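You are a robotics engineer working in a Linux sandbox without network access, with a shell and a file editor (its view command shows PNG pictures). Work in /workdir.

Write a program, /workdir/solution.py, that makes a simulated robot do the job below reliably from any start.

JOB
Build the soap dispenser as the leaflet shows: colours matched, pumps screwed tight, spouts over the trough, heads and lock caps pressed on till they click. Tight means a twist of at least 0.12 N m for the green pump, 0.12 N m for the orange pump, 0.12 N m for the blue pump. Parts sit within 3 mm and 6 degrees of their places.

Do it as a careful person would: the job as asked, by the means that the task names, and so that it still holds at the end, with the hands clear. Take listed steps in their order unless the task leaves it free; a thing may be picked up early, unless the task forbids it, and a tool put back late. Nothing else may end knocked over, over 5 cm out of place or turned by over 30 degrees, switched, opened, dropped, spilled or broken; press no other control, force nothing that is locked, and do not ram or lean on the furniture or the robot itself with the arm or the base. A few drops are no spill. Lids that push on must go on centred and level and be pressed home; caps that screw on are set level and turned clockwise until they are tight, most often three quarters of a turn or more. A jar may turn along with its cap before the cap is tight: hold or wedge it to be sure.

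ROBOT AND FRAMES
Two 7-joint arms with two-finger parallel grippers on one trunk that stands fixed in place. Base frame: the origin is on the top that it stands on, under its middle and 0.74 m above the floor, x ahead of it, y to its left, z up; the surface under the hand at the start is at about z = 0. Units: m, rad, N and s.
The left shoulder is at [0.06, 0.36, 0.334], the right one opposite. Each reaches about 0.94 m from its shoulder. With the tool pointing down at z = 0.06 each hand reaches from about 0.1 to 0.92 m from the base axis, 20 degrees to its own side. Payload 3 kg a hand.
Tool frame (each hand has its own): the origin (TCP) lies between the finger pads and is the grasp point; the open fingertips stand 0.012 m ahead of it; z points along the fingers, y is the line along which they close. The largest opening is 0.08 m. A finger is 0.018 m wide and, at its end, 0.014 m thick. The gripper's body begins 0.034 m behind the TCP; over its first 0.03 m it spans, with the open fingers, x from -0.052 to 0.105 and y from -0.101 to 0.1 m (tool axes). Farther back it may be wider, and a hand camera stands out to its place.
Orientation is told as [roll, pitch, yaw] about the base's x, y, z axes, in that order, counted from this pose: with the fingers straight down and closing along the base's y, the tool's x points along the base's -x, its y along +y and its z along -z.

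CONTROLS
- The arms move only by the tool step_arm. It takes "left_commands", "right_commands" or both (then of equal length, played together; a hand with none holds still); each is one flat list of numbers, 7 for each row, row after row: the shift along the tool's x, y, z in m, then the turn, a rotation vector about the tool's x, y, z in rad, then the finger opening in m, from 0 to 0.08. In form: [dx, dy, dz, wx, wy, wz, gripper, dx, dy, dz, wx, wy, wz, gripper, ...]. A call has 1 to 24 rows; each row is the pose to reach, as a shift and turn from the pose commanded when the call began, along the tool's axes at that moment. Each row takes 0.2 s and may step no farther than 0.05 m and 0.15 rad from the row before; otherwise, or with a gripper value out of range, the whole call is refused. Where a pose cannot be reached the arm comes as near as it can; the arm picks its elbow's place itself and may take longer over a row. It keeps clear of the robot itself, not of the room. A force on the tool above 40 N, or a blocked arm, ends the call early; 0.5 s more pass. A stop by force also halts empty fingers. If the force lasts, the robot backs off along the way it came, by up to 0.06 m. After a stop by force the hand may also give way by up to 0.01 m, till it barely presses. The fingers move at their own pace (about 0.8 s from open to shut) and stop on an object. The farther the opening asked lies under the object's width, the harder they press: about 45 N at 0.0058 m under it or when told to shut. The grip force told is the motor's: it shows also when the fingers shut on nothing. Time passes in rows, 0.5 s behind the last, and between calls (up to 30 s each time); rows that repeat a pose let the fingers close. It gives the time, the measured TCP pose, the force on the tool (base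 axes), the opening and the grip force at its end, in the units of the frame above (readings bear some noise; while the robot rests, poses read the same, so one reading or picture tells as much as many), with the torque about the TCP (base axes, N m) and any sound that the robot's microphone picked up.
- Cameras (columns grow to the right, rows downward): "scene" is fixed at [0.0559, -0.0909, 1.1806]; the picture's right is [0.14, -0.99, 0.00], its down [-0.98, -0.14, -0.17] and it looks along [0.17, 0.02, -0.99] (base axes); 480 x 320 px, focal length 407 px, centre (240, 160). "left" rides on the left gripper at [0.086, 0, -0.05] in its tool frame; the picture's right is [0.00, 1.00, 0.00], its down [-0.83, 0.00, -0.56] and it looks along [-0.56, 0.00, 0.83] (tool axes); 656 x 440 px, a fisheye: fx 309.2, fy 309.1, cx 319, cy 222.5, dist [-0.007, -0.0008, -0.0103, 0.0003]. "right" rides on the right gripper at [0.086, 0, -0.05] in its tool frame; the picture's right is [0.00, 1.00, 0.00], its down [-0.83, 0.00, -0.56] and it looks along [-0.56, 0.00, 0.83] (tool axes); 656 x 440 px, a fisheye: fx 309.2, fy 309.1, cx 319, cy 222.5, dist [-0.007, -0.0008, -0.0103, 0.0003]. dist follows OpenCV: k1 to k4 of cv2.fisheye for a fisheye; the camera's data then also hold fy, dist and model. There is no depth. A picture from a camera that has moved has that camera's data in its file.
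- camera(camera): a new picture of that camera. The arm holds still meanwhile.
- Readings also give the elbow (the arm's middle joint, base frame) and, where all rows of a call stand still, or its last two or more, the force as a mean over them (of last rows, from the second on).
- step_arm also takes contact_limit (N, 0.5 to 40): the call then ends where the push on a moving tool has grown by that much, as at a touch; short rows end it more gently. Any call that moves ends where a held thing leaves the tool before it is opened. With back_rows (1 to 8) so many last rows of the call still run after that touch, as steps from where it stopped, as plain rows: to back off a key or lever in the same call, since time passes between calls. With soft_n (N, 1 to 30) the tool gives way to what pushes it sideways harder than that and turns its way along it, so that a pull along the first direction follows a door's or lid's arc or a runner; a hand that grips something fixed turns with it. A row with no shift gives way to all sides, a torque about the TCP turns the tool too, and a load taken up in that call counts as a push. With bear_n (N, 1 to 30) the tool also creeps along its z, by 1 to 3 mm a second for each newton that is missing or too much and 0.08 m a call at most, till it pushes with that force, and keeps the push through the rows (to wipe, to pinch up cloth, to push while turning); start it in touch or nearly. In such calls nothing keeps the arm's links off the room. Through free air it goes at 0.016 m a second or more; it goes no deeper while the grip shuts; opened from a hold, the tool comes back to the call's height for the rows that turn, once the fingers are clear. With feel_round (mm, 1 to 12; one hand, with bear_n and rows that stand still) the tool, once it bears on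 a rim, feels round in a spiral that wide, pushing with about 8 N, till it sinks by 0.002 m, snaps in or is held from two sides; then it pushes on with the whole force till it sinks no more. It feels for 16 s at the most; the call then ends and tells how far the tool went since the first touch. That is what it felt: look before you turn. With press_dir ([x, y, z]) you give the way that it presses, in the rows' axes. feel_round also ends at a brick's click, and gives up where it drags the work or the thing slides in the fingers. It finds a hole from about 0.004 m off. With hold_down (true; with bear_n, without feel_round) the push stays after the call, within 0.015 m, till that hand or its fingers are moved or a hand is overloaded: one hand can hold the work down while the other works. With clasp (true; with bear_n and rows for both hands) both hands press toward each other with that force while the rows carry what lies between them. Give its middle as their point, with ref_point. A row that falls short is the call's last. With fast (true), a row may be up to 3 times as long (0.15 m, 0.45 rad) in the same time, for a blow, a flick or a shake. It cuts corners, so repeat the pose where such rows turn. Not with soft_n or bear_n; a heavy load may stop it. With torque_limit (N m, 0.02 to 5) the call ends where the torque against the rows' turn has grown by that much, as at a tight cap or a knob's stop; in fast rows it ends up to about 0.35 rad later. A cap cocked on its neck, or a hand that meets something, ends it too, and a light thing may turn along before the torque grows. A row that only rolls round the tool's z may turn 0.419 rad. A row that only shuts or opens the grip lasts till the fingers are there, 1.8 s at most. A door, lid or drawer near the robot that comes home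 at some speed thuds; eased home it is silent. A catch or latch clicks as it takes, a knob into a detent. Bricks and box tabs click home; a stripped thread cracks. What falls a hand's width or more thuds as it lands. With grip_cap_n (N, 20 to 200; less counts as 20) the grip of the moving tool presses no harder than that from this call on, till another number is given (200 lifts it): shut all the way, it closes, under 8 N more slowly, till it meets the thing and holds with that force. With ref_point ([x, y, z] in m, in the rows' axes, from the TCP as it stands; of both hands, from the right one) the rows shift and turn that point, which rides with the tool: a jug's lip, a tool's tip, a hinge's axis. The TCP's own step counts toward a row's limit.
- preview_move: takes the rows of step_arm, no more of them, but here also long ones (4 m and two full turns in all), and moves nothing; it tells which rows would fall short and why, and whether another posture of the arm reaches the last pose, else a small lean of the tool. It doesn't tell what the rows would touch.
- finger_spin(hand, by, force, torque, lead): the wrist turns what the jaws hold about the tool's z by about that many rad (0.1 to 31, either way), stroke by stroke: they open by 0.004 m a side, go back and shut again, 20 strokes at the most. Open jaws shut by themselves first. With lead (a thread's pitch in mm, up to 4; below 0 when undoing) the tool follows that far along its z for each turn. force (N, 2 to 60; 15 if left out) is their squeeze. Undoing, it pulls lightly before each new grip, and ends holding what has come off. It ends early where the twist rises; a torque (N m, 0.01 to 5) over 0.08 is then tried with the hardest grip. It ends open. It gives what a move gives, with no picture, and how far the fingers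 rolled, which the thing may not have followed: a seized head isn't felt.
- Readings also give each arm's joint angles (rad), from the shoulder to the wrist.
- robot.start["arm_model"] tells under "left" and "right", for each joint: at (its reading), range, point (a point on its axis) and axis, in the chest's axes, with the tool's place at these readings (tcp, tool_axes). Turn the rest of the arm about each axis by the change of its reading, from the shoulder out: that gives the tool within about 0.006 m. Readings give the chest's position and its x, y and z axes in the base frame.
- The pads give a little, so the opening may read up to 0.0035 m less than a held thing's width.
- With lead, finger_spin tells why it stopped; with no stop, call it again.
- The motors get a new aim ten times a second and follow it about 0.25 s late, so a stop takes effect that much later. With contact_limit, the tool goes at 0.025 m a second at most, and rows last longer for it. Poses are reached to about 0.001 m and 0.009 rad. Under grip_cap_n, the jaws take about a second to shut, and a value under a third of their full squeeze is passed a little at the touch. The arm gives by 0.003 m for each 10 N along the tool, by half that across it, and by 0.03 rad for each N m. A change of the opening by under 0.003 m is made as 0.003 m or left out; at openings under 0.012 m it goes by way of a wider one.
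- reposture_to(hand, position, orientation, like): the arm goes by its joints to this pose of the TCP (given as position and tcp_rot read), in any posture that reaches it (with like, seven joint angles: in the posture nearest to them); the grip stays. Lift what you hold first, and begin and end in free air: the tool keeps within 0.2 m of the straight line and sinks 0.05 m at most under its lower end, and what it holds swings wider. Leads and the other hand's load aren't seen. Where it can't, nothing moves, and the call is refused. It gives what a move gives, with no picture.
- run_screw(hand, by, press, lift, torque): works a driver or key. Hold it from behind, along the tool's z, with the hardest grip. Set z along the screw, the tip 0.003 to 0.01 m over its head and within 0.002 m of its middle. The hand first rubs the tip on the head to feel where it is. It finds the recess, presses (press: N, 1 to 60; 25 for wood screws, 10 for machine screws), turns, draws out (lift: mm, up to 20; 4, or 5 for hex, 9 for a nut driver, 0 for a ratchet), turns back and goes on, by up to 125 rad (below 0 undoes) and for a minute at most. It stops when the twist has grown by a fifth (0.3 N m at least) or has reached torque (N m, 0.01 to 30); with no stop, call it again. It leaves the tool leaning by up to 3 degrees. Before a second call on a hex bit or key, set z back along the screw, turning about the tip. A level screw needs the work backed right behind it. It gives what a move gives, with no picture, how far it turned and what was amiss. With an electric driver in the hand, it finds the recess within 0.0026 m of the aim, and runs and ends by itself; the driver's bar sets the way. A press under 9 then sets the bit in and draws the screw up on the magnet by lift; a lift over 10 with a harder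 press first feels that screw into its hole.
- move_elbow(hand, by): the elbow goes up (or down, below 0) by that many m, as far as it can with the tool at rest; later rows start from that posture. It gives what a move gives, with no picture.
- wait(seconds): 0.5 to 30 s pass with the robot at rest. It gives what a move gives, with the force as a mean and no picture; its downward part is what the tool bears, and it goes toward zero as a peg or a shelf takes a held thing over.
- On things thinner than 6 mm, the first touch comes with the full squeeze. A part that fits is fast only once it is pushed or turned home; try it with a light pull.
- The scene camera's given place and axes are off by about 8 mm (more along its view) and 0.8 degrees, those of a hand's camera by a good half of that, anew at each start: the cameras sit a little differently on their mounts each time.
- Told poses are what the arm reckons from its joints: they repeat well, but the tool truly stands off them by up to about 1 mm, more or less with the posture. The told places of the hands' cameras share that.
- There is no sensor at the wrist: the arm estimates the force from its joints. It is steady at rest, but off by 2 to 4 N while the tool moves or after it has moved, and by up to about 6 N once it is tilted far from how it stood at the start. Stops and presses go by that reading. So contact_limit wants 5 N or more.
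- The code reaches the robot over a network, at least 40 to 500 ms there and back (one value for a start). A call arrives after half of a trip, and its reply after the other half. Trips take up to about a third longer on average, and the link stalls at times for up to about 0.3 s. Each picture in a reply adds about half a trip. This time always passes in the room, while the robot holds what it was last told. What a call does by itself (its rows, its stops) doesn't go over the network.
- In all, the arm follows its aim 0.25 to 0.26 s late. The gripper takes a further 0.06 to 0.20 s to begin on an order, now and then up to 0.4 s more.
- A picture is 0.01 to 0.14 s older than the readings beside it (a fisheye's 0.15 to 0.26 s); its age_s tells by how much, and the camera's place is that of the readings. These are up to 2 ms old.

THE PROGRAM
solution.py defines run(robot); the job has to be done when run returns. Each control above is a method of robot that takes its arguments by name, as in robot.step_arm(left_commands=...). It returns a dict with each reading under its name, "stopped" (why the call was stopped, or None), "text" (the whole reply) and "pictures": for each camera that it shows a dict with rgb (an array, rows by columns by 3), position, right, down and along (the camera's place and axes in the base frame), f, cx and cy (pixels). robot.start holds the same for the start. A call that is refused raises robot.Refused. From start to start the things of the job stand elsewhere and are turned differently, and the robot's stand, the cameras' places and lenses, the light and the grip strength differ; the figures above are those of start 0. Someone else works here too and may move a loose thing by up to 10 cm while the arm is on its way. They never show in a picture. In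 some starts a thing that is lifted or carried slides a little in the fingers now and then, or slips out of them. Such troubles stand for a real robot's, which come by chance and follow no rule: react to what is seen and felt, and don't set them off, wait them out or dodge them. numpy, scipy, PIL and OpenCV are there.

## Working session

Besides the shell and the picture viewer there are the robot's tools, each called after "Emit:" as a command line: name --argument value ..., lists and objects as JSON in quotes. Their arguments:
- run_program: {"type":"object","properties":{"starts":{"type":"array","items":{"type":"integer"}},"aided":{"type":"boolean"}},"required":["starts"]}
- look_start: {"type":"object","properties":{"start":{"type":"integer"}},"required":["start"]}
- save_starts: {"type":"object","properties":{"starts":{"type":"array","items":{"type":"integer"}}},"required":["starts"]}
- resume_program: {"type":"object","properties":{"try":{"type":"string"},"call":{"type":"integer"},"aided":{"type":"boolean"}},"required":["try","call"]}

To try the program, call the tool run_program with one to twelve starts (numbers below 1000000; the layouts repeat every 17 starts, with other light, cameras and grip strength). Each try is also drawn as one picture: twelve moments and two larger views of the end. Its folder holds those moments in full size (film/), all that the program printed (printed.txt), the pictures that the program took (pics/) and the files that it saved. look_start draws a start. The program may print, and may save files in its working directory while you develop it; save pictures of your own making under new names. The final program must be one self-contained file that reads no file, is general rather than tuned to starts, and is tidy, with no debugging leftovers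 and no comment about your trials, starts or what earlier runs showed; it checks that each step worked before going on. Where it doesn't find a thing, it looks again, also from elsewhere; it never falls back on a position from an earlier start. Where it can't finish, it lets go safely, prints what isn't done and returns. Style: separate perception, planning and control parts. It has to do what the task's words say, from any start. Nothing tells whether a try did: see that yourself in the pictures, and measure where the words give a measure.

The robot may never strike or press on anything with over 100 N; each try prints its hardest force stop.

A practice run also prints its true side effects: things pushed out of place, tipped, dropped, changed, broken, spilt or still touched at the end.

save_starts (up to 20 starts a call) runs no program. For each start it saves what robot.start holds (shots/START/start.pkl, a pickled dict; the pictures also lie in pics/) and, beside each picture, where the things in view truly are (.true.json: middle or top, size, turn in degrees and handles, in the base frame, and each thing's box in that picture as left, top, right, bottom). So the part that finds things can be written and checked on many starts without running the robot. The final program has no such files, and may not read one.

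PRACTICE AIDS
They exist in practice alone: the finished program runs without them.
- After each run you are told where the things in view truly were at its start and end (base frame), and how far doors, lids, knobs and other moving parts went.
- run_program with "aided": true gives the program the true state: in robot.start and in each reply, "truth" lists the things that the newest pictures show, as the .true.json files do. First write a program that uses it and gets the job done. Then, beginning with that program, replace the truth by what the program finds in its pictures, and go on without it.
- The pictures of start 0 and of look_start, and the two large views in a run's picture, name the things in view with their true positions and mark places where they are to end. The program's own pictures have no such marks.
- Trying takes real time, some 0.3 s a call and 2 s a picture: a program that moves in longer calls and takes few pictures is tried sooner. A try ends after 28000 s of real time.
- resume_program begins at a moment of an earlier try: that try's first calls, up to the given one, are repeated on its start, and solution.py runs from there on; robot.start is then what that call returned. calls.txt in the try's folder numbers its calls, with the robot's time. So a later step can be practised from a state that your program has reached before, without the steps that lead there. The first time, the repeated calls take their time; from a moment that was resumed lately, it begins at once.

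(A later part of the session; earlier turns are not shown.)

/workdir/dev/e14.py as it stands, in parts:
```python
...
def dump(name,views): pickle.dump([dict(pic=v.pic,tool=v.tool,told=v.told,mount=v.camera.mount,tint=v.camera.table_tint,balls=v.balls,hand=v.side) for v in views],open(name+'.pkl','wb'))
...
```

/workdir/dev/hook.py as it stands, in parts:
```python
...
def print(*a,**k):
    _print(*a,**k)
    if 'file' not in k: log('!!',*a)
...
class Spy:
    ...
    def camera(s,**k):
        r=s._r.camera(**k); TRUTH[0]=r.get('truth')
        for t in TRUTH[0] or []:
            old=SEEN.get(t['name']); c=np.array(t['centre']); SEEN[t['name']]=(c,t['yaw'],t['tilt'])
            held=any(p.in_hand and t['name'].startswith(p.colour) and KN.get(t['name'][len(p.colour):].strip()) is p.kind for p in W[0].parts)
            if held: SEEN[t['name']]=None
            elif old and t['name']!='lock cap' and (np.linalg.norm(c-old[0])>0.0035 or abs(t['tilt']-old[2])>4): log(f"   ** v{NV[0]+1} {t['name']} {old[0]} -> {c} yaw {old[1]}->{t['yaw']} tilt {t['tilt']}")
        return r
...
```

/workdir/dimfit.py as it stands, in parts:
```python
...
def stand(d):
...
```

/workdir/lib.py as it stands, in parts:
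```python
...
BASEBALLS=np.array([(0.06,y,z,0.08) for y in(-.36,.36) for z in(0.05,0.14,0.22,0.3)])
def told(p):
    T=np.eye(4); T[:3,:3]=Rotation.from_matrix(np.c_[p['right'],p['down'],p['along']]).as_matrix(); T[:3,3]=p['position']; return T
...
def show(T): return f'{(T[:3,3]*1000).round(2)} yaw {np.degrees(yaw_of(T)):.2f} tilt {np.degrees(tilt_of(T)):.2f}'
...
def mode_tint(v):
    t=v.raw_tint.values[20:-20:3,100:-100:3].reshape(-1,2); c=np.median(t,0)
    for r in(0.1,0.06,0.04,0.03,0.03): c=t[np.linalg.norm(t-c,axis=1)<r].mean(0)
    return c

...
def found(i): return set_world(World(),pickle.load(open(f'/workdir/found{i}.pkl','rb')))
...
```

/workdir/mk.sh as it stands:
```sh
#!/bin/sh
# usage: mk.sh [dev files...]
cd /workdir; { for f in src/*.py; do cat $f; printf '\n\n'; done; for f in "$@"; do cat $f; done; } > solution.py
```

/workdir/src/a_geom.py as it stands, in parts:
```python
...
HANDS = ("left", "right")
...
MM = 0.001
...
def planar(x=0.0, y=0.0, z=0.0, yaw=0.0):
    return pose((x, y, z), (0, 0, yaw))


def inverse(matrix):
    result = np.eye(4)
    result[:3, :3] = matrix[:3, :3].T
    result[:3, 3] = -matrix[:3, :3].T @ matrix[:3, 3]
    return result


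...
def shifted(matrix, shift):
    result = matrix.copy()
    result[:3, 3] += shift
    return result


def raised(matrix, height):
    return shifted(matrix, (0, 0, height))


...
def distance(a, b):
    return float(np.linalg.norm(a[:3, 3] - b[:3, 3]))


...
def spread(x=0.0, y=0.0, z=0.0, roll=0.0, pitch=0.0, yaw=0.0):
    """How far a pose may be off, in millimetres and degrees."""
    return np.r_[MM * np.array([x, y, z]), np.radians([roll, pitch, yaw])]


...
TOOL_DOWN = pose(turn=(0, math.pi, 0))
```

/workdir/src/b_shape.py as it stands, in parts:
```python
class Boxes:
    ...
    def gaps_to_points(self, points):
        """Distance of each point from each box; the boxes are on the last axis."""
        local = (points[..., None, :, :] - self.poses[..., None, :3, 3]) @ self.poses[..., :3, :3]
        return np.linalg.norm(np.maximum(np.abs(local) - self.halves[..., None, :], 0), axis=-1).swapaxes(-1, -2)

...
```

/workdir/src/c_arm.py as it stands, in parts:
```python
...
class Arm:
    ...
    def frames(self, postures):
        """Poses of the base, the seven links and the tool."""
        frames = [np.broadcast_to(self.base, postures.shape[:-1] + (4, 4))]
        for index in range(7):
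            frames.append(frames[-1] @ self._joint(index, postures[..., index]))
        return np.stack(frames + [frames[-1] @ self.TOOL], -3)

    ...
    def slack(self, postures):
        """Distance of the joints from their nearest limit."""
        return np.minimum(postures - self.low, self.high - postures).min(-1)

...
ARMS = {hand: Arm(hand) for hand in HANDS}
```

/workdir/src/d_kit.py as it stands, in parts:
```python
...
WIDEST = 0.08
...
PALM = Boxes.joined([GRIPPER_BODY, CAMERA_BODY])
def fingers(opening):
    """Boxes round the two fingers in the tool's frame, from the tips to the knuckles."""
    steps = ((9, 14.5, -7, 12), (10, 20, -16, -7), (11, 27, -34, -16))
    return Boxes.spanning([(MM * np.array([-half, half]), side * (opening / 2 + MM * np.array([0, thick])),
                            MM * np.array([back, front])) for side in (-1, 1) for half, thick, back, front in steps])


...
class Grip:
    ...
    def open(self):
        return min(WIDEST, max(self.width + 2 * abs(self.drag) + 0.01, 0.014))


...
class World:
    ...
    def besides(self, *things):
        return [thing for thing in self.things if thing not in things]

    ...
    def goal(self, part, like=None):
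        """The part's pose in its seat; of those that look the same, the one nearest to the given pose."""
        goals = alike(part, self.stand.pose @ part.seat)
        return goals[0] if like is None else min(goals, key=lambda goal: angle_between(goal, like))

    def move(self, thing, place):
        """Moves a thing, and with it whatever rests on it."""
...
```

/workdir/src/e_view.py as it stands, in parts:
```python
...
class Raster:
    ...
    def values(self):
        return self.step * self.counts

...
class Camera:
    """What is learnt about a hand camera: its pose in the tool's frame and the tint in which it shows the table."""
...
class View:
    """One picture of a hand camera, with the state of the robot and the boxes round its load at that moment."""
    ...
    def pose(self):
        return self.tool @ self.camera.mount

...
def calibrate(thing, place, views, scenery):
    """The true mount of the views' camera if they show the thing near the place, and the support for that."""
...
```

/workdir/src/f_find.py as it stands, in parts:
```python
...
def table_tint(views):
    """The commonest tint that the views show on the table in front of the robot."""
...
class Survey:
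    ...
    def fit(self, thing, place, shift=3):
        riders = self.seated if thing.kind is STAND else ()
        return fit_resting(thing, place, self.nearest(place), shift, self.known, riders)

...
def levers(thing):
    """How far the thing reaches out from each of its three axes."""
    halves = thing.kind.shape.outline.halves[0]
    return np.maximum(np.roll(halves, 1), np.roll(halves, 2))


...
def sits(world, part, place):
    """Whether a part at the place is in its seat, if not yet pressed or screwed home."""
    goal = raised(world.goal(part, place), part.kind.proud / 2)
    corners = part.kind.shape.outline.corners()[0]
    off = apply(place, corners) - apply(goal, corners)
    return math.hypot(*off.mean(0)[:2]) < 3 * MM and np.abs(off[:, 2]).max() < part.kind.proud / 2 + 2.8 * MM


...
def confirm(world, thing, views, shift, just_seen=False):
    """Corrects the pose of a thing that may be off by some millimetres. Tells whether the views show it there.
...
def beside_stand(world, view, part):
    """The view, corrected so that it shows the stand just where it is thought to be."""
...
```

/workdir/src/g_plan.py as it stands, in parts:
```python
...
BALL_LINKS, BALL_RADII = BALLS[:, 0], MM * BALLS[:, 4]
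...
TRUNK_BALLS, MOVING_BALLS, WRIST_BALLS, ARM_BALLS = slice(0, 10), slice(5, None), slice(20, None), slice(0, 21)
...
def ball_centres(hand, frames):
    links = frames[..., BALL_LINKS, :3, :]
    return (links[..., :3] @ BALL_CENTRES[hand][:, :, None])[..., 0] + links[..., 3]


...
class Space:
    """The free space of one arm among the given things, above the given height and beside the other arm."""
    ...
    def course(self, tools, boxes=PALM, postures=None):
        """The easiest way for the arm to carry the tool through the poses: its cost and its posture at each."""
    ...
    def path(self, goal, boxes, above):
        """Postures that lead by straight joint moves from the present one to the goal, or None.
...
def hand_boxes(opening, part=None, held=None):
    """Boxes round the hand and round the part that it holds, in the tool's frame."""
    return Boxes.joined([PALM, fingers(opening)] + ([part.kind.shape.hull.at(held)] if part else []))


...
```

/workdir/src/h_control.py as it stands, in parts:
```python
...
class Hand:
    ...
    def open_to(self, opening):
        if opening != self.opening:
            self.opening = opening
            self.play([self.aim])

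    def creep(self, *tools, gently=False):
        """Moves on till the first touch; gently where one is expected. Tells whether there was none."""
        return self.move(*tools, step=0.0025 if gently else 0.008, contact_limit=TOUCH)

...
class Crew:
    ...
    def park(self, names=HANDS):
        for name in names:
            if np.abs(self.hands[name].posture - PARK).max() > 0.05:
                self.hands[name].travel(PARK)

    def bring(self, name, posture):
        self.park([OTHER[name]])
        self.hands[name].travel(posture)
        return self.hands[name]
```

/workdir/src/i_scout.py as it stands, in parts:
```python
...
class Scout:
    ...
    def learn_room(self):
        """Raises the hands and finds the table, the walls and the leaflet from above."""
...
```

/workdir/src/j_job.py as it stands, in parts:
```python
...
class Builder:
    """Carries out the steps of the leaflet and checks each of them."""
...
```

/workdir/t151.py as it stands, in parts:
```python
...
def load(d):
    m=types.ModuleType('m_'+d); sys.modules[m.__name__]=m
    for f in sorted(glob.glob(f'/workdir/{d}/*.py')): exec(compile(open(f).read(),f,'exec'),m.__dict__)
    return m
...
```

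```bash
cd /workdir && cat >> lib.py <<'EOF'


def picviews(run,lo,hi,tint=None,cams=None,opening=0.08):
    """views from a run's own pictures (no log): told camera places"""
    import json
    M=np.eye(4); M[:3,:3]=Rotation.from_matrix(np.c_[(0,1,0),(-0.8267,0,-0.5627),(-0.5627,0,0.8267)]).as_matrix(); M[:3,3]=(0.086,0,-0.05)
    cams={} if cams is None else cams; V={}
    for f in sorted(glob.glob(f'{run}/pics/*.png'),key=lambda f:int(os.path.basename(f).split('_')[0])):
        n,side=os.path.basename(f)[:-4].split('_'); n=int(n)
        if lo<=n<=hi and side!='scene':
            p=json.load(open(f[:-3]+'json')); p['rgb']=cv2.imread(f)[...,::-1].copy()
            v=View(p,told(p)@inverse(M),opening,cams.setdefault(side,Camera(M,None)),BASEBALLS); v.rgb=p['rgb']; v.n=n; v.side=side
            if v.camera.table_tint is None: v.camera.table_tint=mode_tint(v)
            V[n]=v
    return V
EOF
cat > t152.py <<'EOF'
from lib import *
run='runs/050_start137'; cams={}
V=picviews(run,1,130,cams=cams)
w=found(1)
for side in HANDS:
    vs=[v for v in V.values() if v.side==side and distance(v.pose,w.stand.pose)<0.42][:8]
    cams[side].table_tint=table_tint([v for v in V.values() if v.side==side][:4])
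    f,M=calibrate(w.stand,w.stand.pose,vs,[w.leaflet]); print(side,len(vs),f); cams[side].mount=M
pickle.dump({s:(c.mount,c.table_tint) for s,c in cams.items()},open(f'{run}/cams.pkl','wb'))
for p in w.parts[:9]: p.pose,p.on=w.goal(p),w.stand
print([show(p.pose) for p in w.parts[8:10]])
w.parts[9].pose=planar(0.398,0.455)
V=picviews(run,780,1000,cams=cams,opening=0.029)
print(confirm(w,w.stand,[V[810],V[815]],3),confirm(w,w.stand,[V[810],V[815]],1),show(w.stand.pose))
cap=w.parts[8]
for n,v in V.items():
    if n<847: continue
    vv=beside_stand(w,v,cap)
    tilts=np.degrees((0.8+0.5)*MM/levers(cap))
    f=fit(cap,raised(cap.pose,MM),[vv],spread(0.7,0.7,2.5,*tilts[:2],0.3),w.besides(cap))
    print(n,v.side,round(distance(v.pose,cap.pose),2),show(inverse(cap.pose)@f.pose),round(f.support,2),f.count,sits(w,cap,f.pose))
EOF
python t152.py
```

```text
left 8 0.7827581465695036
right 8 0.8631728045325779
['[287.87 412.87  99.64] yaw -90.06 tilt 0.00', '[275.59 133.34  -0.17] yaw 0.00 tilt 0.00']
True True [261.04 299.87   0.84] yaw -90.14 tilt 0.00
847 right 0.14 [-0.36  0.22  3.68] yaw 0.14 tilt 5.60 0.87 84 False
851 left 0.61 [-0.29  0.22  1.37] yaw 1.11 tilt 16.78 0.54 127 False
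853 right 0.14 [-0.35  0.23  3.58] yaw 0.13 tilt 5.53 0.87 84 False
858 left 0.54 [-0.37 -0.19  1.68] yaw -0.04 tilt 6.70 0.66 96 True
861 left 0.61 [-0.48 -0.06  1.5 ] yaw 0.12 tilt 7.70 0.8 97 True
864 right 0.94 [ 0.01 -0.19  0.67] yaw 0.00 tilt 0.81 0.85 114 True
867 right 0.99 [0. 0. 1.] yaw -0.00 tilt 0.00 0.0 0 True
870 left 0.37 [0. 0. 1.] yaw -0.00 tilt 0.00 0.0 0 True
873 left 0.28 [-1.34  0.11  0.33] yaw 0.01 tilt 1.31 0.84 140 True
876 left 0.4 [0. 0. 1.] yaw -0.00 tilt 0.00 0.0 0 True
880 left 0.3 [0.29 0.25 3.75] yaw 0.43 tilt 13.89 0.26 75 False
883 left 0.41 [0. 0. 1.] yaw -0.00 tilt 0.00 0.0 0 True
888 right 0.58 [0. 0. 1.] yaw -0.00 tilt 0.00 0.0 0 True
891 right 0.58 [0. 0. 1.] yaw -0.00 tilt 0.00 0.0 0 True
894 right 0.4 [-0.04  0.49  1.43] yaw 0.03 tilt 3.05 0.74 127 True
900 left 0.22 [-0.07  0.07  2.07] yaw 0.14 tilt 5.93 0.73 84 True
904 left 0.28 [-0.36 -0.05 -1.63] yaw -0.00 tilt 1.96 0.87 118 True
911 right 0.22 [-0.18  0.16  1.32] yaw 0.09 tilt 4.47 0.88 84 True
915 right 0.22 [-0.43  0.64  1.76] yaw 0.01 tilt 1.46 0.95 140 True
917 left 0.61 [0.06 0.03 0.97] yaw -0.04 tilt 3.32 0.39 84 True
919 right 0.22 [-0.39  0.54  1.87] yaw 0.01 tilt 1.50 0.94 140 True
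924 left 0.54 [-0.47 -0.    1.7 ] yaw 0.06 tilt 5.91 0.65 94 True
927 left 0.61 [-0.34 -0.16  1.44] yaw -0.06 tilt 7.09 0.72 95 True
930 right 0.94 [-0.03 -0.11  1.47] yaw 0.01 tilt 1.22 0.82 121 True
933 right 0.99 [0. 0. 1.] yaw -0.00 tilt 0.00 0.0 0 True
936 left 0.37 [0. 0. 1.] yaw -0.00 tilt 0.00 0.0 0 True
939 left 0.28 [-1.25 -0.12  1.11] yaw -0.00 tilt 0.80 0.78 134 True
943 left 0.41 [-0.08  0.31  1.06] yaw 0.01 tilt 3.41 0.94 138 True
946 left 0.4 [0. 0. 1.] yaw -0.00 tilt 0.00 0.0 0 True
951 right 0.58 [0. 0. 1.] yaw -0.00 tilt 0.00 0.0 0 True
956 right 0.2 [-0.7  -0.02  1.69] yaw 0.08 tilt 4.54 0.81 97 True
960 right 0.35 [-0.13 -0.1   1.33] yaw 0.07 tilt 4.14 0.82 133 True
963 right 0.58 [0. 0. 1.] yaw -0.00 tilt 0.00 0.0 0 True
965 left 0.61 [-0.33 -0.1   1.39] yaw -0.04 tilt 6.97 0.73 93 True
967 right 0.58 [0. 0. 1.] yaw -0.00 tilt 0.00 0.0 0 True
972 left 0.54 [-0.54  0.02  1.6 ] yaw 0.18 tilt 7.47 0.78 97 True
975 left 0.61 [-0.4  -0.07  1.52] yaw -0.07 tilt 6.69 0.8 95 True
978 right 0.94 [-0.    0.06  0.79] yaw -0.00 tilt 0.54 0.8 117 True
981 right 0.99 [0. 0. 1.] yaw -0.00 tilt 0.00 0.0 0 True
984 left 0.37 [0. 0. 1.] yaw -0.00 tilt 0.00 0.0 0 True
988 left 0.28 [-1.59  0.13  0.23] yaw 0.02 tilt 2.26 0.86 140 True
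992 left 0.3 [-0.32  0.3   3.76] yaw -0.12 tilt 6.42 0.51 140 False
996 left 0.4 [0. 0. 1.] yaw -0.00 tilt 0.00 0.0 0 True
999 left 0.41 [0. 0. 1.] yaw -0.00 tilt 0.00 0.0 0 True
```

```bash
cd /workdir && awk '$2>480 && $2<800' runs/050_start128/calls.txt | awk '{printf "%s:%d:%s ", $1,$2,substr($4,1,1)} END{print ""}'; python - <<'EOF'
import glob,json,cv2,numpy as np,os
F=sorted(glob.glob('runs/050_start128/pics/*.png'),key=lambda f:int(os.path.basename(f).split('_')[0]))
for f in F:
    n=int(os.path.basename(f).split('_')[0])
    if 130<n<440:
        d=json.load(open(f[:-3]+'json')); print(n,os.path.basename(f)[4:5],*(np.array(d['position'])*1000).round().astype(int),end=' | ')
EOF
```

```text
252:481:s 253:482:s 254:483:s 255:485:s 256:487:s 257:488:s 258:490:w 259:490:c 260:492:s 261:493:s 262:497:r 263:500:r 264:501:w 265:501:c 266:504:r 267:505:w 268:506:c 269:516:r 270:518:r 271:521:r 272:523:r 273:525:r 274:526:w 275:527:c 276:528:s 277:533:s 278:534:w 279:535:c 280:538:s 281:539:s 282:541:s 283:543:s 284:545:r 285:547:r 286:549:r 287:551:r 288:553:w 289:553:c 290:559:s 291:561:s 292:563:r 293:564:w 294:565:c 295:567:r 296:569:r 297:571:r 298:572:w 299:572:c 300:576:r 301:577:r 302:579:s 303:580:w 304:581:c 305:582:w 306:582:c 307:585:r 308:587:r 309:588:w 310:589:c 311:590:r 312:592:w 313:592:c 314:593:r 315:595:w 316:595:c 317:597:r 318:598:w 319:598:c 320:601:r 321:604:r 322:606:w 323:606:c 324:609:r 325:612:r 326:613:w 327:614:c 328:616:r 329:618:w 330:618:c 331:620:r 332:622:r 333:624:r 334:625:w 335:626:c 336:629:r 337:630:w 338:630:c 339:633:r 340:636:r 341:638:r 342:640:w 343:640:c 344:643:r 345:645:r 346:646:w 347:646:c 348:649:r 349:650:w 350:651:c 351:655:r 352:659:r 353:660:w 354:660:c 355:663:r 356:664:w 357:665:c 358:668:r 359:669:w 360:670:c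 361:672:r 362:674:w 363:674:c 364:699:r 365:702:r 366:704:r 367:706:r 368:709:r 369:710:w 370:710:c 371:712:s 372:717:s 373:718:w 374:718:c 375:721:s 376:723:s 377:724:s 378:726:s 379:729:r 380:731:r 381:733:r 382:735:r 383:737:w 384:737:c 385:744:s 386:745:w 387:746:c 388:747:s 389:748:s 390:750:s 391:751:s 392:752:s 393:754:w 394:754:c 395:756:s 396:758:s 397:766:w 398:766:c 399:767:w 400:768:c 401:771:r 402:773:r 403:774:w 404:774:c 405:777:r 406:778:w 407:778:c 408:780:r 409:781:w 410:781:c 411:783:r 412:784:w 413:785:c 414:788:r 415:791:r 416:792:w 417:792:c 418:796:r 419:798:w 420:798:c 
133 r 417 -166 341 | 136 r 127 95 341 | 141 r 282 235 280 | 144 r 386 164 280 | 151 l 448 351 180 | 156 l 447 351 106 | 165 l 437 490 180 | 168 l 446 490 53 | 177 l 437 490 94 | 187 l 214 406 269 | 192 l 215 406 182 | 203 l 141 738 269 | 206 l 141 708 142 | 213 l 141 737 171 | 220 l 37 731 197 | 224 l 36 730 115 | 236 l 315 189 127 | 239 l 316 198 87 | 249 l 315 189 128 | 256 l 323 291 268 | 261 l 317 292 269 | 267 r 300 434 219 | 272 r 342 148 219 | 275 r 315 203 218 | 279 r 317 205 150 | 286 r 316 205 219 | 290 r 317 206 109 | 298 r 316 206 146 | 304 r 329 438 217 | 308 r 465 285 216 | 315 l 206 476 268 | 320 l 206 476 181 | 330 l 324 226 269 | 336 l 351 6 309 | 341 l 107 201 309 | 346 l 380 290 250 | 348 r 294 -360 705 | 352 l 310 361 631 | 356 l 295 360 705 | 359 r 309 -360 632 | 362 r 295 -360 705 | 366 l 327 -159 288 | 370 l 128 92 348 | 373 l 418 93 348 | 379 l 424 613 348 | 382 l 133 614 348 | 387 r 325 338 282 | 391 r 418 -165 342 | 394 r 305 197 281 | 399 r 294 374 230 | 402 r 446 214 231 | 405 r 287 61 230 | 408 r 287 218 279 | 416 l 193 528 258 | 420 l 193 527 175 | 431 l 124 730 257 | 434 l 101 730 131 | 
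```

```bash
cd /workdir && python - <<'EOF'
import cv2,numpy as np,glob
ims=[]
for n in (315,320,330,336,341,346):
    im=cv2.imread(glob.glob(f'runs/050_start128/pics/{n}_*.png')[0]); im=(255*(im/255.)**0.7).astype(np.uint8)[::-1,::-1]
    im=im[0:380,100:560]; im=cv2.resize(im,None,fx=1.1,fy=1.1,interpolation=cv2.INTER_CUBIC); cv2.putText(im,str(n),(3,16),0,0.6,(0,255,255)); ims.append(im)
cv2.imwrite('pics/a.png',np.vstack([np.hstack(ims[:3]),np.hstack(ims[3:])]))
EOF
grep -E '^(== |!!|   \*\*|     t=)' runs/051_start128/log.txt | cut -c1-210 | head -60
```

```text
== t=189.9 cpu=74 take lock bar left grip#11 1.1+0.5+0.5 RELAY [540.0 490.0 0.0|0.0 0.0 0.0]
     t=263.6 z=18.2 F=[ 0.4  1.1 -0.6] Tz=0.12 w=0.0451  stopped in row 6 (left hand): the force on the tool changed by as much as was asked; the commanded pose now lies on the row's line, as far along as th
== t=271.2 cpu=87 take green name plate left grip#43 3.2+0.7+0.1 RELAY [140.0 730.0 0.0|0.0 0.0 0.0]
     t=338.6 z=40.6 F=[-0.1  0.4 -0.3] Tz=0.00 w=0.0432  stopped in row 5 (left hand): the force on the tool changed by as much as was asked; the commanded pose now lies on the row's line, as far along as th
!! green name plate: the green name plate is not seen where it should be
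== t=347.6 recover False
== t=442.8 cpu=118 take green name plate left grip#54 4.0+0.5+0.5 RELAY [140.0 730.0 2.0|-90.0 -0.0 -0.0]
     t=510.3 z=12.1 F=[-0.1 -0.1  1.4] Tz=0.17 w=0.0429  stopped in row 6 (left hand): the force on the tool changed by as much as was asked; the commanded pose now lies on the row's line, as far along as th
== t=517.8 cpu=132 take green name plate left grip#45 2.2+0.7+0.5 RELAY [140.0 730.0 0.0|0.0 0.0 0.0]
     t=577.4 z=24.6 F=[-0.5  0.  -0.2] Tz=-0.14 w=0.0427  stopped in row 6 (left hand): the force on the tool changed by as much as was asked; the commanded pose now lies on the row's line, as far along as th
== t=584.9 cpu=139 take green name plate left grip#2 0.3+0.3+1.5 
!! green name plate: the green name plate is not seen where it should be
== t=597.3 recover True
== t=691.4 cpu=167 take green name plate left grip#45 2.2+0.6+0.6 RELAY [140.0 730.0 0.0|0.0 0.0 0.0]
     t=761.7 z=25.1 F=[-0.1  0.4 -1.1] Tz=-0.25 w=0.0427  stopped in row 6 (left hand): the force on the tool changed by as much as was asked; the commanded pose now lies on the row's line, as far along as th
== t=769.3 cpu=174 take green name plate left grip#2 0.3+0.3+1.5 
!! green name plate: it does not sit well
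== t=840.7 cpu=181 take green name plate right grip#0 0.0+0.4+0.3 
     t=882.1 z=41.6 F=[-1.   0.7  2.4] Tz=0.10 w=0.0143  stopped in row 3 (right hand): the force on the tool changed by as much as was asked; the commanded pose now lies on the row's line, as far along as t
!! green name plate: something is in the way
== t=882.1 recover False
== t=1014.6 cpu=204 take orange name plate left grip#43 3.2+0.6+0.4 
     t=1075.7 z=47.8 F=[ 1.1 -1.6 -0.8] Tz=0.07 w=0.0432  stopped in row 8 (left hand): the force on the tool changed by as much as was asked; the commanded pose now lies on the row's line, as far along as th
== t=1092.8 cpu=215 take blue name plate left grip#5 0.9+0.5+1.4 
     t=1160.7 z=115.7 F=[ 0.1  0.1 -2.8] Tz=-0.03 w=0.0  stopped (left hand): the held thing left the tool; the commanded pose is now the measured one
!! blue name plate: the blue name plate has slipped out of the fingers
== t=1160.7 recover False
   ** v138 blue name plate [0.192 0.543 0.022] -> [0.507 0.156 0.01 ] yaw -84.0->-2.0 tilt 90
== t=1251.1 cpu=263 take blue name plate right grip#-1 5.2+0.1+1.0 RELAY [580.0 -190.0 2.0|41.8 -100.8 -100.8]
     t=1319.4 z=262.0 F=[ 0.   2.7 -0.8] Tz=0.12 w=0.0 thud stopped (right hand): the held thing left the tool; the commanded pose is now the measured one
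!! blue name plate: the blue name plate has slipped out of the fingers
== t=1319.4 recover True
   ** v160 blue name plate [0.507 0.156 0.01 ] -> [ 0.58  -0.39   0.002] yaw -2.0->149.0 tilt 90
== t=1420.3 cpu=283 take blue name plate right grip#45 2.2+1.0+0.5 RELAY [580.0 -190.0 0.0|0.0 0.0 180.0]
     t=1460.4 z=15.3 F=[2.6 4.  2.5] Tz=0.11 w=0.0537  stopped in row 7 (right hand): the force on the tool changed by as much as was asked; the commanded pose now lies on the row's line, as far along as t
     t=1489.5 z=24.0 F=[1.1 0.4 6.1] Tz=0.10 w=0.0427  stopped in row 6 (right hand): the force on the tool changed by as much as was asked; the commanded pose now lies on the row's line, as far along as t
== t=1534.0 cpu=291 take blue name plate right grip#0 0.0+0.1+0.2 
     t=1575.8 z=49.3 F=[0.6 0.8 1.1] Tz=-0.15 w=0.0032  stopped in row 4 (right hand): the force on the tool changed by as much as was asked; the commanded pose now lies on the row's line, as far along as t
     t=1581.6 z=42.3 F=[-0.7  1.1  1.5] Tz=-0.03 w=0.0032  stopped in row 5 (right hand): it sank and bears again, or is held from two sides; the commanded pose is now the measured one
== t=1602.3 cpu=297 take trough left grip#28 1.3+0.3+1.8 
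     t=1663.7 z=32.2 F=[ 0.4 -2.1 -1.2] Tz=-0.20 w=0.0022  stopped in row 4 (left hand): the force on the tool changed by as much as was asked; the commanded pose now lies on the row's line, as far along as th
     t=1668.8 z=28.8 F=[ 0.9  0.5 -0.4] Tz=-0.09 w=0.0022  stopped in row 5 (left hand): it sank and bears again, or is held from two sides; the commanded pose is now the measured one
== t=1690.8 cpu=304 take green bottle left grip#5 0.9+0.2+0.4 
     t=1738.0 z=95.4 F=[1.4 0.2 0.5] Tz=0.47 w=0.0456  stopped in row 12 (left hand): the force on the tool changed by as much as was asked; the commanded pose now lies on the row's line, as far along as t
== t=1762.2 cpu=308 take orange bottle right grip#2 0.3+0.4+0.1 
     t=1811.7 z=94.1 F=[0.1 1.  2.6] Tz=0.10 w=0.0454  stopped in row 12 (right hand): the force on the tool changed by as much as was asked; the commanded pose now lies on the row's line, as far along as 
== t=1830.9 cpu=312 take blue bottle left grip#1 0.3+0.1+0.2 
     t=1860.8 z=218.3 F=[ 1.9  0.3 -1.4] Tz=-0.06 w=0.0 thud stopped (left hand): the held thing left the tool; the commanded pose is now the measured one
!! blue bottle: the blue bottle has slipped out of the fingers
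== t=1860.8 recover False
   ** v218 blue square bottle [0.443 0.628 0.051] -> [0.447 0.632 0.051] yaw 27.0->26.0 tilt 0
== t=2028.6 cpu=338 take blue bottle left grip#1 0.3+0.1+0.2 
     t=2056.9 z=189.5 F=[ 1.   0.  -1.6] Tz=0.00 w=0.0127  stopped in row 6 (left hand): the held thing left the tool; the commanded pose is now the measured one
!! blue bottle: the blue bottle has slipped out of the fingers
== t=2056.9 recover True
   ** v244 blue square bottle [0.447 0.632 0.051] -> [0.492 0.742 0.023] yaw 26.0->0.0 tilt 90
== t=2150.5 cpu=359 take blue bottle left grip#8 1.2+0.3+0.1 RELAY [340.0 690.0 0.0|-0.0 -0.0 -135.0]
     t=2217.1 z=85.6 F=[ 1.4 -1.7 -0.4] Tz=-0.20 w=0.0456  stopped in row 6 (left hand): the force on the tool changed by as much as was asked; the commanded pose now lies on the row's line, as far along as th
== t=2282.7 cpu=368 take blue bottle left grip#1 0.3+0.1+0.2 
     t=2329.4 z=99.7 F=[-0.4 -0.7  0.4] Tz=0.19 w=0.0451  stopped in row 12 (left hand): the force on the tool changed by as much as was asked; the commanded pose now lies on the row's line, as far along as t
```

View /workdir/pics/a.png

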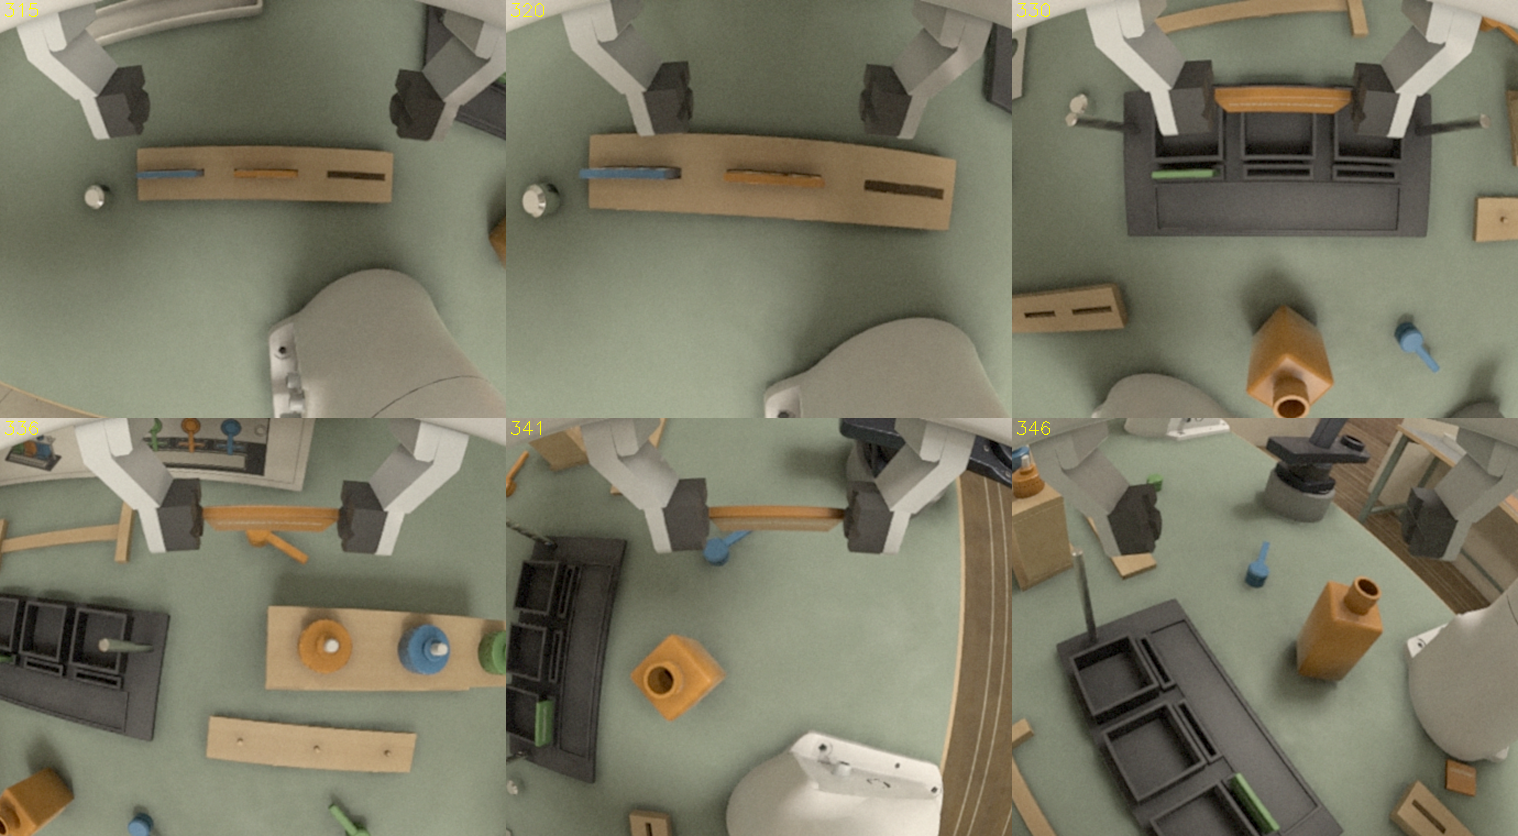

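```bash
cd /workdir && for f in runs/04[0-9]_*/log.txt runs/051_*/log.txt; do grep -B12 -E '^!!.*something is in the way' $f | grep -E '^(== t.*take|     t=|!!.*in the way|   took)' | tail -n 12 | cut -c1-120 | sed -E 's/the force on the tool.*//; s/cpu=[0-9]+ //' | awk -v f=$(basename $(dirname $f)) '{b[NR]=$0} /in the way/{print f, b[NR-2] " >> " b[NR-1]}'; done | cut -c1-220; cat runs/04[0-9]_*/log.txt runs/051_*/log.txt | grep '^!!' | sed -E 's/(green|orange|blue) //g' | sort | uniq -c | sort -rn | head -40; ls -d runs/04[0-9]_* runs/051_* | wc -l
```

```text
040_start82    took True w=0.0461 >>      t=1902.9 z=100.1 F=[-1.6  0.3  1.4] Tz=0.01 w=0.0461  stopped in row 12 (left hand): the arm was blocked (forearm o
040_start82 !! orange bottle: something is in the way >>      t=1933.7 z=96.9 F=[-1.9 -0.6  2.1] Tz=0.08 w=0.0461  stopped in row 13 (left hand): the arm was blocked; the comman
040_start82 !! orange bottle: something is in the way >>      t=1962.6 z=93.1 F=[ 0.  -0.7  1.7] Tz=0.06 w=0.0461  stopped in row 13 (left hand): the arm was blocked; the comman
040_start82 !! orange bottle: something is in the way >>      t=1999.1 z=88.5 F=[-1.5 -1.6  1.2] Tz=-0.06 w=0.0461  stopped in row 14 (left hand): the arm was blocked; the comma
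040_start82 !! blue bottle: something is in the way >>      t=2035.7 z=83.2 F=[-0.2 -0.8  2.6] Tz=0.01 w=0.0461  stopped in row 15 (left hand): the arm was blocked; the comman
042_start88 == t=303.4 take lock cap left grip#-1 5.2+0.9+0.2 RELAY [540.0 290.0 0.0|-0.0 -0.0 -90.0] >>      t=346.9 z=56.3 F=[ 2.2 -2.3 -1.1] Tz=-0.16 w=0.0348  stopped in row 3 (left hand): the arm was blocked; the co
042_start95 == t=882.3 take green name plate right grip#-1 4.5+0.8+0.3 RELAY [180.0 -670.0 2.0|-41.8 -100.8 100.8] >>      t=945.5 z=30.0 F=[-0.2 -0.4  0. ] Tz=0.02 w=0.0597  stopped in row 3 (right hand): 
051_start128 == t=840.7 take green name plate right grip#0 0.0+0.4+0.3  >>      t=882.1 z=41.6 F=[-1.   0.7  2.4] Tz=0.10 w=0.0143  stopped in row 3 (right hand): 
     29 !! the dispenser is built
     24 !! lock bar: it does not sit well
     16 !! lock cap: no hand can get at it
     11 !! pump head: no hand can get at it
     10 !! name plate: the name plate has slipped out of the fingers
     10 !! bottle: the bottle has slipped out of the fingers
      9 !! name plate: it does not sit well
      8 !! pump head: the pump head has slipped out of the fingers
      8 !! lock bar: the lock bar has slipped out of the fingers
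      7 !! name plate: the name plate is not where it should be
      7 !! name plate: the left arm finds no free path
      7 !! lock cap: the stand is not where it was
      7 !! lock bar: it does not go into its seat
      6 !! pump: the pump is not seen where it should be
      6 !! name plate: no hand can get at it
      5 !! bottle: something is in the way
      4 !! not done: lock cap, lock cap, pump, pump, pump, pump head, pump head, pump head
      4 !! name plate: the name plate is not seen where it should be
      3 !! pump: the pump has slipped out of the fingers
      3 !! pump head: the pump head is not seen where it should be
      3 !! name plate: the lock bar has slipped out of the fingers
      3 !! name plate: something is in the way
      3 !! lock cap: the lock cap has slipped out of the fingers
      3 !! a view is left out: the left arm finds no free path
      2 !! trough: the trough is not where it should be
      2 !! pump: the stand is not where it was
      2 !! not done: pump head
      2 !! lock cap: the lock cap is not where it should be
      2 !! lock bar: it does not get to its seat
      2 !! bottle: the bottle is not where it should be
      1 !! trough: the trough is not seen where it should be
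      1 !! trough: the trough has slipped out of the fingers
      1 !! trough: the stand is not where it was
      1 !! trough: the stand is not seen where it should be
      1 !! pump head: the right arm finds no free path
      1 !! pump head: the pump head is not where it should be
      1 !! pump head: the fingers missed it
      1 !! pump head: it is not made out in its seat
      1 !! pump head w 0.0224 [-0.26  0.    0.08]
      1 !! pump head w 0.0224 [ 0.28 -0.35  0.02]
42
```

```bash
cd /workdir && sed -n 1,204p src/g_plan.py
```

```text
# ======================================================================================
# Planning: free space, postures, paths and transfers
# ======================================================================================

# Balls that cover the right arm: link, centre in the link's frame, radius (mm). The left arm is its mirror image.
BALLS = np.array([
    (0, 0, 0, 25, 88), (0, 0, 0, 70, 88), (0, 0, 0, 140, 74), (1, 0, 0, -130, 65), (1, 0, -30, -60, 65),
    (1, 0, -70, 0, 64), (1, 0, 0, 0, 64), (2, 0, 0, 70, 64), (2, 0, -60, 35, 62), (2, 0, -120, 0, 62),
    (2, 0, -180, 0, 62), (3, 0, 0, -90, 60), (3, 40, 25, -45, 58), (3, 83, 55, 0, 58), (4, 0, 0, 0, 58),
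    (4, 0, 0, 55, 58), (4, -40, 45, 25, 58), (4, -83, 95, 0, 60), (5, 0, 0, -230, 60), (5, 0, 40, -180, 50),
    (5, 0, 75, -130, 38), (5, 0, 85, -75, 40), (5, 0, 80, 0, 54), (5, 0, 30, 0, 54), (6, 0, 0, 0, 54),
    (6, 45, 0, 0, 50), (6, 88, 35, 0, 50), (6, 88, -12, 0, 50), (7, 0, 0, 70, 48)])
BALL_LINKS, BALL_RADII = BALLS[:, 0], MM * BALLS[:, 4]
MIRROR = np.where(np.isin(BALL_LINKS, (2, 4, 6))[:, None], (1, 1, -1), (1, -1, 1))
BALL_CENTRES = {"right": MM * BALLS[:, 1:4], "left": MM * BALLS[:, 1:4] * MIRROR}
TRUNK_BALLS, MOVING_BALLS, WRIST_BALLS, ARM_BALLS = slice(0, 10), slice(5, None), slice(20, None), slice(0, 21)

# The plates of the arms, and the foot and the pole of the scene camera.
ROBOT_FITTINGS = Boxes.spanning(
    [((-0.095, 0.08), (side * 0.265, side * 0.455), (0, 0.025)) for side in (-1, 1)]
    + [((-0.045, 0.045), (-0.045, 0.045), (0, 0.06)), ((-0.06, 0.035), (-0.035, 0.035), (0, 0.092)),
       ((-0.1, 0.076), (-0.028, 0.028), (0.09, 0.111)), ((-0.2, 0.022), (-0.028, 0.028), (0.1, 0.3)),
       ((-0.25, 0), (-0.035, 0.035), (0.3, 1.2))])
ARM_FEET = Boxes.spanning([((-0.03, 0.13), (side * 0.285, side * 0.435), (0, 0.1)) for side in (-1, 1)])
ROBOT_FEET = Boxes.joined([ROBOT_FITTINGS, ARM_FEET])

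FINGER_GAP = 0.0008     # least room at work: for the fingers,
PALM_GAP = 0.0025       # for the rest of the hand,
LINK_GAP = 0.02         # and for the arm
SELF_GAP = 0.0145       # between the parts of one arm
OTHER_GAP = 0.03        # between the two arms
TRAVEL_GAP = 0.025      # room wanted round the hand and its load on the way
JOINT_SLACK = 0.05
AGILITY = 0.035
ROLL = 0.02             # how far a part may settle after it is laid down
PARK = np.array([0, -0.55, 0, -1.75, 0, 1.2, math.pi / 4])
PEER = np.array([0, -0.4, 0, -1.9, 0, 0.95, math.pi / 4])
DOWNWARD = 0.6          # pitch of the tool at which its camera looks straight down


def ball_centres(hand, frames):
    links = frames[..., BALL_LINKS, :3, :]
    return (links[..., :3] @ BALL_CENTRES[hand][:, :, None])[..., 0] + links[..., 3]


def ball_gap(centres, radii, other_centres, other_radii):
    apart = np.linalg.norm(centres[..., :, None, :] - other_centres[..., None, :, :], axis=-1)
    return (apart - radii[:, None] - other_radii).min((-1, -2))


def arm_balls(postures):
    """Centres and radii of the balls that cover both arms."""
    return np.vstack([np.c_[ball_centres(hand, ARMS[hand].frames(postures[hand])), BALL_RADII] for hand in HANDS])


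def walls(ahead, left):
    return Boxes.spanning([((ahead, 2), (-2, 2), (0, 2)), ((-2, 2), (left, 2), (0, 2))])


def blanket(height, beyond=-2):
    """A layer that stands for whatever may be on the table."""
    return Boxes.spanning([((beyond, 2), (-2, 2), (-1, height))])


class Space:
    """The free space of one arm among the given things, above the given height and beside the other arm."""

    def __init__(self, world, hand, things, above=0.0, other_posture=PARK):
        self.arm = ARMS[hand]
        self.posture = world.postures[hand]
        frames = ARMS[OTHER[hand]].frames(other_posture)
        self.other_centres = ball_centres(OTHER[hand], frames)
        room = [blanket(above), ROBOT_FITTINGS, world.room, hand_boxes(WIDEST).at(frames[-1]).grown(0.01)]
        self.obstacles = Boxes.joined(room + [thing.hull for thing in things])

    def gap(self, boxes, tools, enough=TRAVEL_GAP):
        """Room round boxes that ride with the tool, at each of the tool's poses."""
        return boxes.at(np.asarray(tools)).gaps_to(self.obstacles, enough).min(-1)

    def lets_work(self, tools, opening):
        return (self.gap(PALM, tools, 0.01).min() > PALM_GAP
                and self.gap(fingers(opening), tools, 0.003).min() > FINGER_GAP)

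    def arm_gap(self, frames, boxes):
        """Room to spare round the links, and between the parts of the robot."""
        centres = ball_centres(self.arm.hand, frames)
        moving, radii = centres[..., MOVING_BALLS, :], BALL_RADII[MOVING_BALLS]
        low, high = self.obstacles.bounds()
        cloud, margin = moving.reshape(-1, len(radii), 3), radii[:, None] + LINK_GAP + 0.03
        within = (low[:, None] < cloud.max(0) + margin) & (high[:, None] > cloud.min(0) - margin)
        near = self.obstacles[within.all(2).any(1)]
        to_room = (near.gaps_to_points(moving).min(-1, initial=1) - radii).min(-1) - LINK_GAP
        hand = boxes.at(frames[..., -1, :, :])
        to_hand = (hand.gaps_to_points(centres[..., ARM_BALLS, :]).min(-1) - BALL_RADII[ARM_BALLS]).min(-1) - SELF_GAP
        to_trunk = ball_gap(centres[..., WRIST_BALLS, :], BALL_RADII[WRIST_BALLS],
                            centres[..., TRUNK_BALLS, :], BALL_RADII[TRUNK_BALLS])
        other_radii = BALL_RADII + np.where(BALL_LINKS > 0, OTHER_GAP, SELF_GAP)
        to_other = np.minimum((hand.gaps_to_points(self.other_centres).min(-1) - other_radii).min(-1),
                              ball_gap(moving, radii, self.other_centres, other_radii))
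        return np.minimum.reduce([to_room, to_hand, to_trunk - SELF_GAP, to_other])

    def strain(self, postures):
        """How awkward the postures are: near a joint's limit, stretched out, folded up or twisted."""
        slack = np.maximum(self.arm.slack(postures), 0.01)
        stretch, fold = np.maximum(postures[..., 3] + 1.5, 0), np.maximum(-2.8 - postures[..., 3], 0)
        twist = postures[..., 2] ** 2 + postures[..., 4] ** 2
        return 0.04 / slack + 1.2 * stretch ** 2 + 8 * fold + 0.08 * twist

    def course(self, tools, boxes=PALM, postures=None):
        """The easiest way for the arm to carry the tool through the poses: its cost and its posture at each."""
        tools = densely(tools)
        postures = self.arm.postures(tools[0]) if postures is None else postures
        postures = postures[self.arm.slack(postures) > JOINT_SLACK]
        postures = postures[np.argsort(self.strain(postures))]
        tracks = postures[::max(1, len(postures) // 40), None]
        for tool in tools[1:]:
            if len(tracks):
                postures, reached = self.arm.follow(tracks[:, -1], tool)
                good = reached & (self.arm.slack(postures) > JOINT_SLACK) & (postures[:, 3] < -0.55)
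                good &= np.abs(postures - tracks[:, -1]).max(1) < 0.5
                tracks = np.concatenate([tracks, postures[:, None]], 1)[good]
        costs = self.strain(tracks).max(1) + 0.05 * np.abs(tracks[:, -1] - self.posture).max(1)
        best = None
        for first in range(0, len(tracks), 8):
            some = np.argsort(costs)[first:first + 8]
            if best and costs[some[0]] > best[0]:
                break
            frames = self.arm.frames(tracks[some])
            for index, gap, agility in zip(some, self.arm_gap(frames, boxes).min(1), self.arm.agility(frames).min(1)):
                cost = costs[index] + 15 * max(0, 0.03 - gap) + 30 * max(0, 2 * AGILITY - agility)
                if gap > 0 and agility > AGILITY and (not best or cost < best[0]):
                    best = cost, tracks[index]
        return best

    def detours(self, goal):
        """Random postures through which a path may lead: beside the straight way, and with the tool near its ends."""
        ends = np.array([self.posture, goal])
        vias = ends[0] + RANDOM.uniform(-0.3, 1.3, (250, 1)).clip(0, 1) * (ends[1] - ends[0])
        vias += RANDOM.uniform(0, 1, (250, 1)) * (PARK - vias) * (0.3, 1, 0.5, 1, 0.5, 1, 0.1)
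        vias += RANDOM.uniform(0, 0.4, (250, 1)) * RANDOM.normal(size=(250, 7))
        jacobians = self.arm.jacobian(self.arm.frames(ends))
        for steps in (np.linalg.pinv(jacobians, 0.03)[..., :3],
                      np.linalg.pinv(jacobians[:, :3] * (np.arange(7) < 4), 0.03)):
            near_ends = ends[:, None] + RANDOM.normal((0, 0, 0.1), 0.08, (2, 40, 3)) @ steps.swapaxes(1, 2)
            vias = np.vstack([vias, *near_ends])
        return vias[self.arm.slack(vias) > np.minimum(0.08, self.arm.slack(ends).min() - 0.01)]

    def path(self, goal, boxes, above):
        """Postures that lead by straight joint moves from the present one to the goal, or None.

        The arm keeps above the given height. Where an end lacks room or height, the way may lack as much near that end.
        """
        def rooms(frames):
            tools, balls = frames[:, -1], (ball_centres(self.arm.hand, frames)[..., 2] - BALL_RADII)[:, MOVING_BALLS]
            return (np.c_[self.gap(boxes, tools), boxes.at(tools).bounds()[0][..., 2].min(1) - above],
                    np.c_[self.arm_gap(frames, boxes), balls.min(1) - LINK_GAP - above])

        ends = self.arm.frames(np.array([self.posture, goal]))
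        hand_ends, link_ends = rooms(ends)
        hand_ends -= 0.3 * np.abs(hand_ends) + 0.001
        link_least = np.minimum(0, link_ends.min(0) - 0.002)
        agility = min(AGILITY, 0.7 * self.arm.agility(ends).min())

        def free(postures):
            frames = self.arm.frames(postures)
            away = np.linalg.norm(frames[:, None, -1, :3, 3] - ends[:, -1, :3, 3], axis=2)
            hand_least = np.minimum((hand_ends + 0.1 * away[..., None]).min(1), TRAVEL_GAP - 0.001)
            hand_rooms, link_rooms = rooms(frames)
            roomy = (hand_rooms > hand_least).all(1) & (link_rooms > link_least).all(1)
            return roomy & (self.arm.agility(frames) > agility)

        @functools.cache
        def linked(i, j):
            count = 2 + int(np.abs(nodes[i] - nodes[j]).sum() / 0.04)
            postures = np.linspace(nodes[i], nodes[j], count)
            return free(postures[count // 8::max(1, count // 4)]).all() and free(postures).all()

        nodes = np.array([self.posture, goal])
        if linked(0, 1):
            return [goal]
        vias = self.detours(goal)
        nodes = np.vstack([nodes, vias[free(vias)]])
        lengths = np.linalg.norm(nodes[:, None] - nodes, axis=2) + 0.3
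        for _ in range(1500):
            total, before = csgraph.dijkstra(lengths, indices=0, return_predecessors=True)
            if np.isinf(total[1]):
                break
            route = [1]
            while route[0]:
                route.insert(0, before[route[0]])
            blocked = next((step for step in zip(route, route[1:]) if not linked(*sorted(step))), None)
            if blocked is None:
                return list(nodes[route[1:]])
            lengths[blocked] = lengths[blocked[::-1]] = 0
        return None


def densely(tools, step=0.02, turn=0.2):
    """The poses with more between them, on straight lines."""
    dense = [tools[0]]
    for a, b in zip(tools, tools[1:]):
        count = math.ceil(max(distance(a, b) / step, angle_between(a, b) / turn, 0.01))
        dense += between(a, b, np.arange(1, count + 1) / count)
    return dense
```

```bash
cd /workdir && cat > dev/probe.py <<'EOF'
def run(robot):
    b=Builder(robot); w=b.world
    b.scout.learn_room()
    hand=b.crew.hands['left']; base=ARMS['left'].base[:3,3]*(1,1,0)
    space=Space(w,'left',[])
    for direction,tilt,flip,opening in ((40,45,0,0.054),(40,45,1,0.054),(40,25,0,0.054),(40,60,0,0.054),(40,45,0,0.0),(0,45,0,0.03),(75,45,0,0.054)):
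        out=np.array([math.cos(math.radians(direction)),math.sin(math.radians(direction)),0])
        def at(r,z): return shifted(planar(yaw=math.radians(direction))@pose(turn=(0,math.radians(tilt),0))@TOOL_DOWN@planar(yaw=math.pi*flip),base+r*out+(0,0,z))
        z=0.022
        tools=[at(0.15,z),at(0.2,z),at(0.2,0.12)]
        c=space.course(tools,hand_boxes(opening))
        print('case',direction,tilt,flip,opening,'course',None if not c else round(c[0],2),'z axis',tools[0][:3,2].round(2))
        if not c: continue
        try:
            b.crew.bring('left',c[1][-1]); hand.open_to(opening); hand.move(tools[1],tools[0])
            for r in np.arange(0.14,0.06,-0.005):
                ok=hand.creep(at(r,z))
                fr=hand.arm.frames(hand.posture)
                g=lambda B: (B.at(hand.pose).gaps_to_points(ball_centres('left',fr)[ARM_BALLS]).min(-1)-BALL_RADII[ARM_BALLS])
                rr=np.linalg.norm(hand.pose[:2,3]-base[:2])
                if not ok or abs(rr-r)>0.003:
                    print('  end at r',round(rr*1000,1),'asked',round(r*1000),'palm',round(g(PALM).min()*1000,1),g(PALM).argmin(),'fingers',round(g(fingers(opening)).min()*1000,1),g(fingers(opening)).argmin(),'slack',round(float(hand.arm.slack(hand.posture)),2),hand.stopped[:200]); break
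            hand.aim=hand.pose
            hand.move(*tools); hand.open_to(WIDEST)
        except Trouble as t: print(t)
    b.crew.park()
EOF
./mk.sh dev/probe.py
```

```text
(no output)
```

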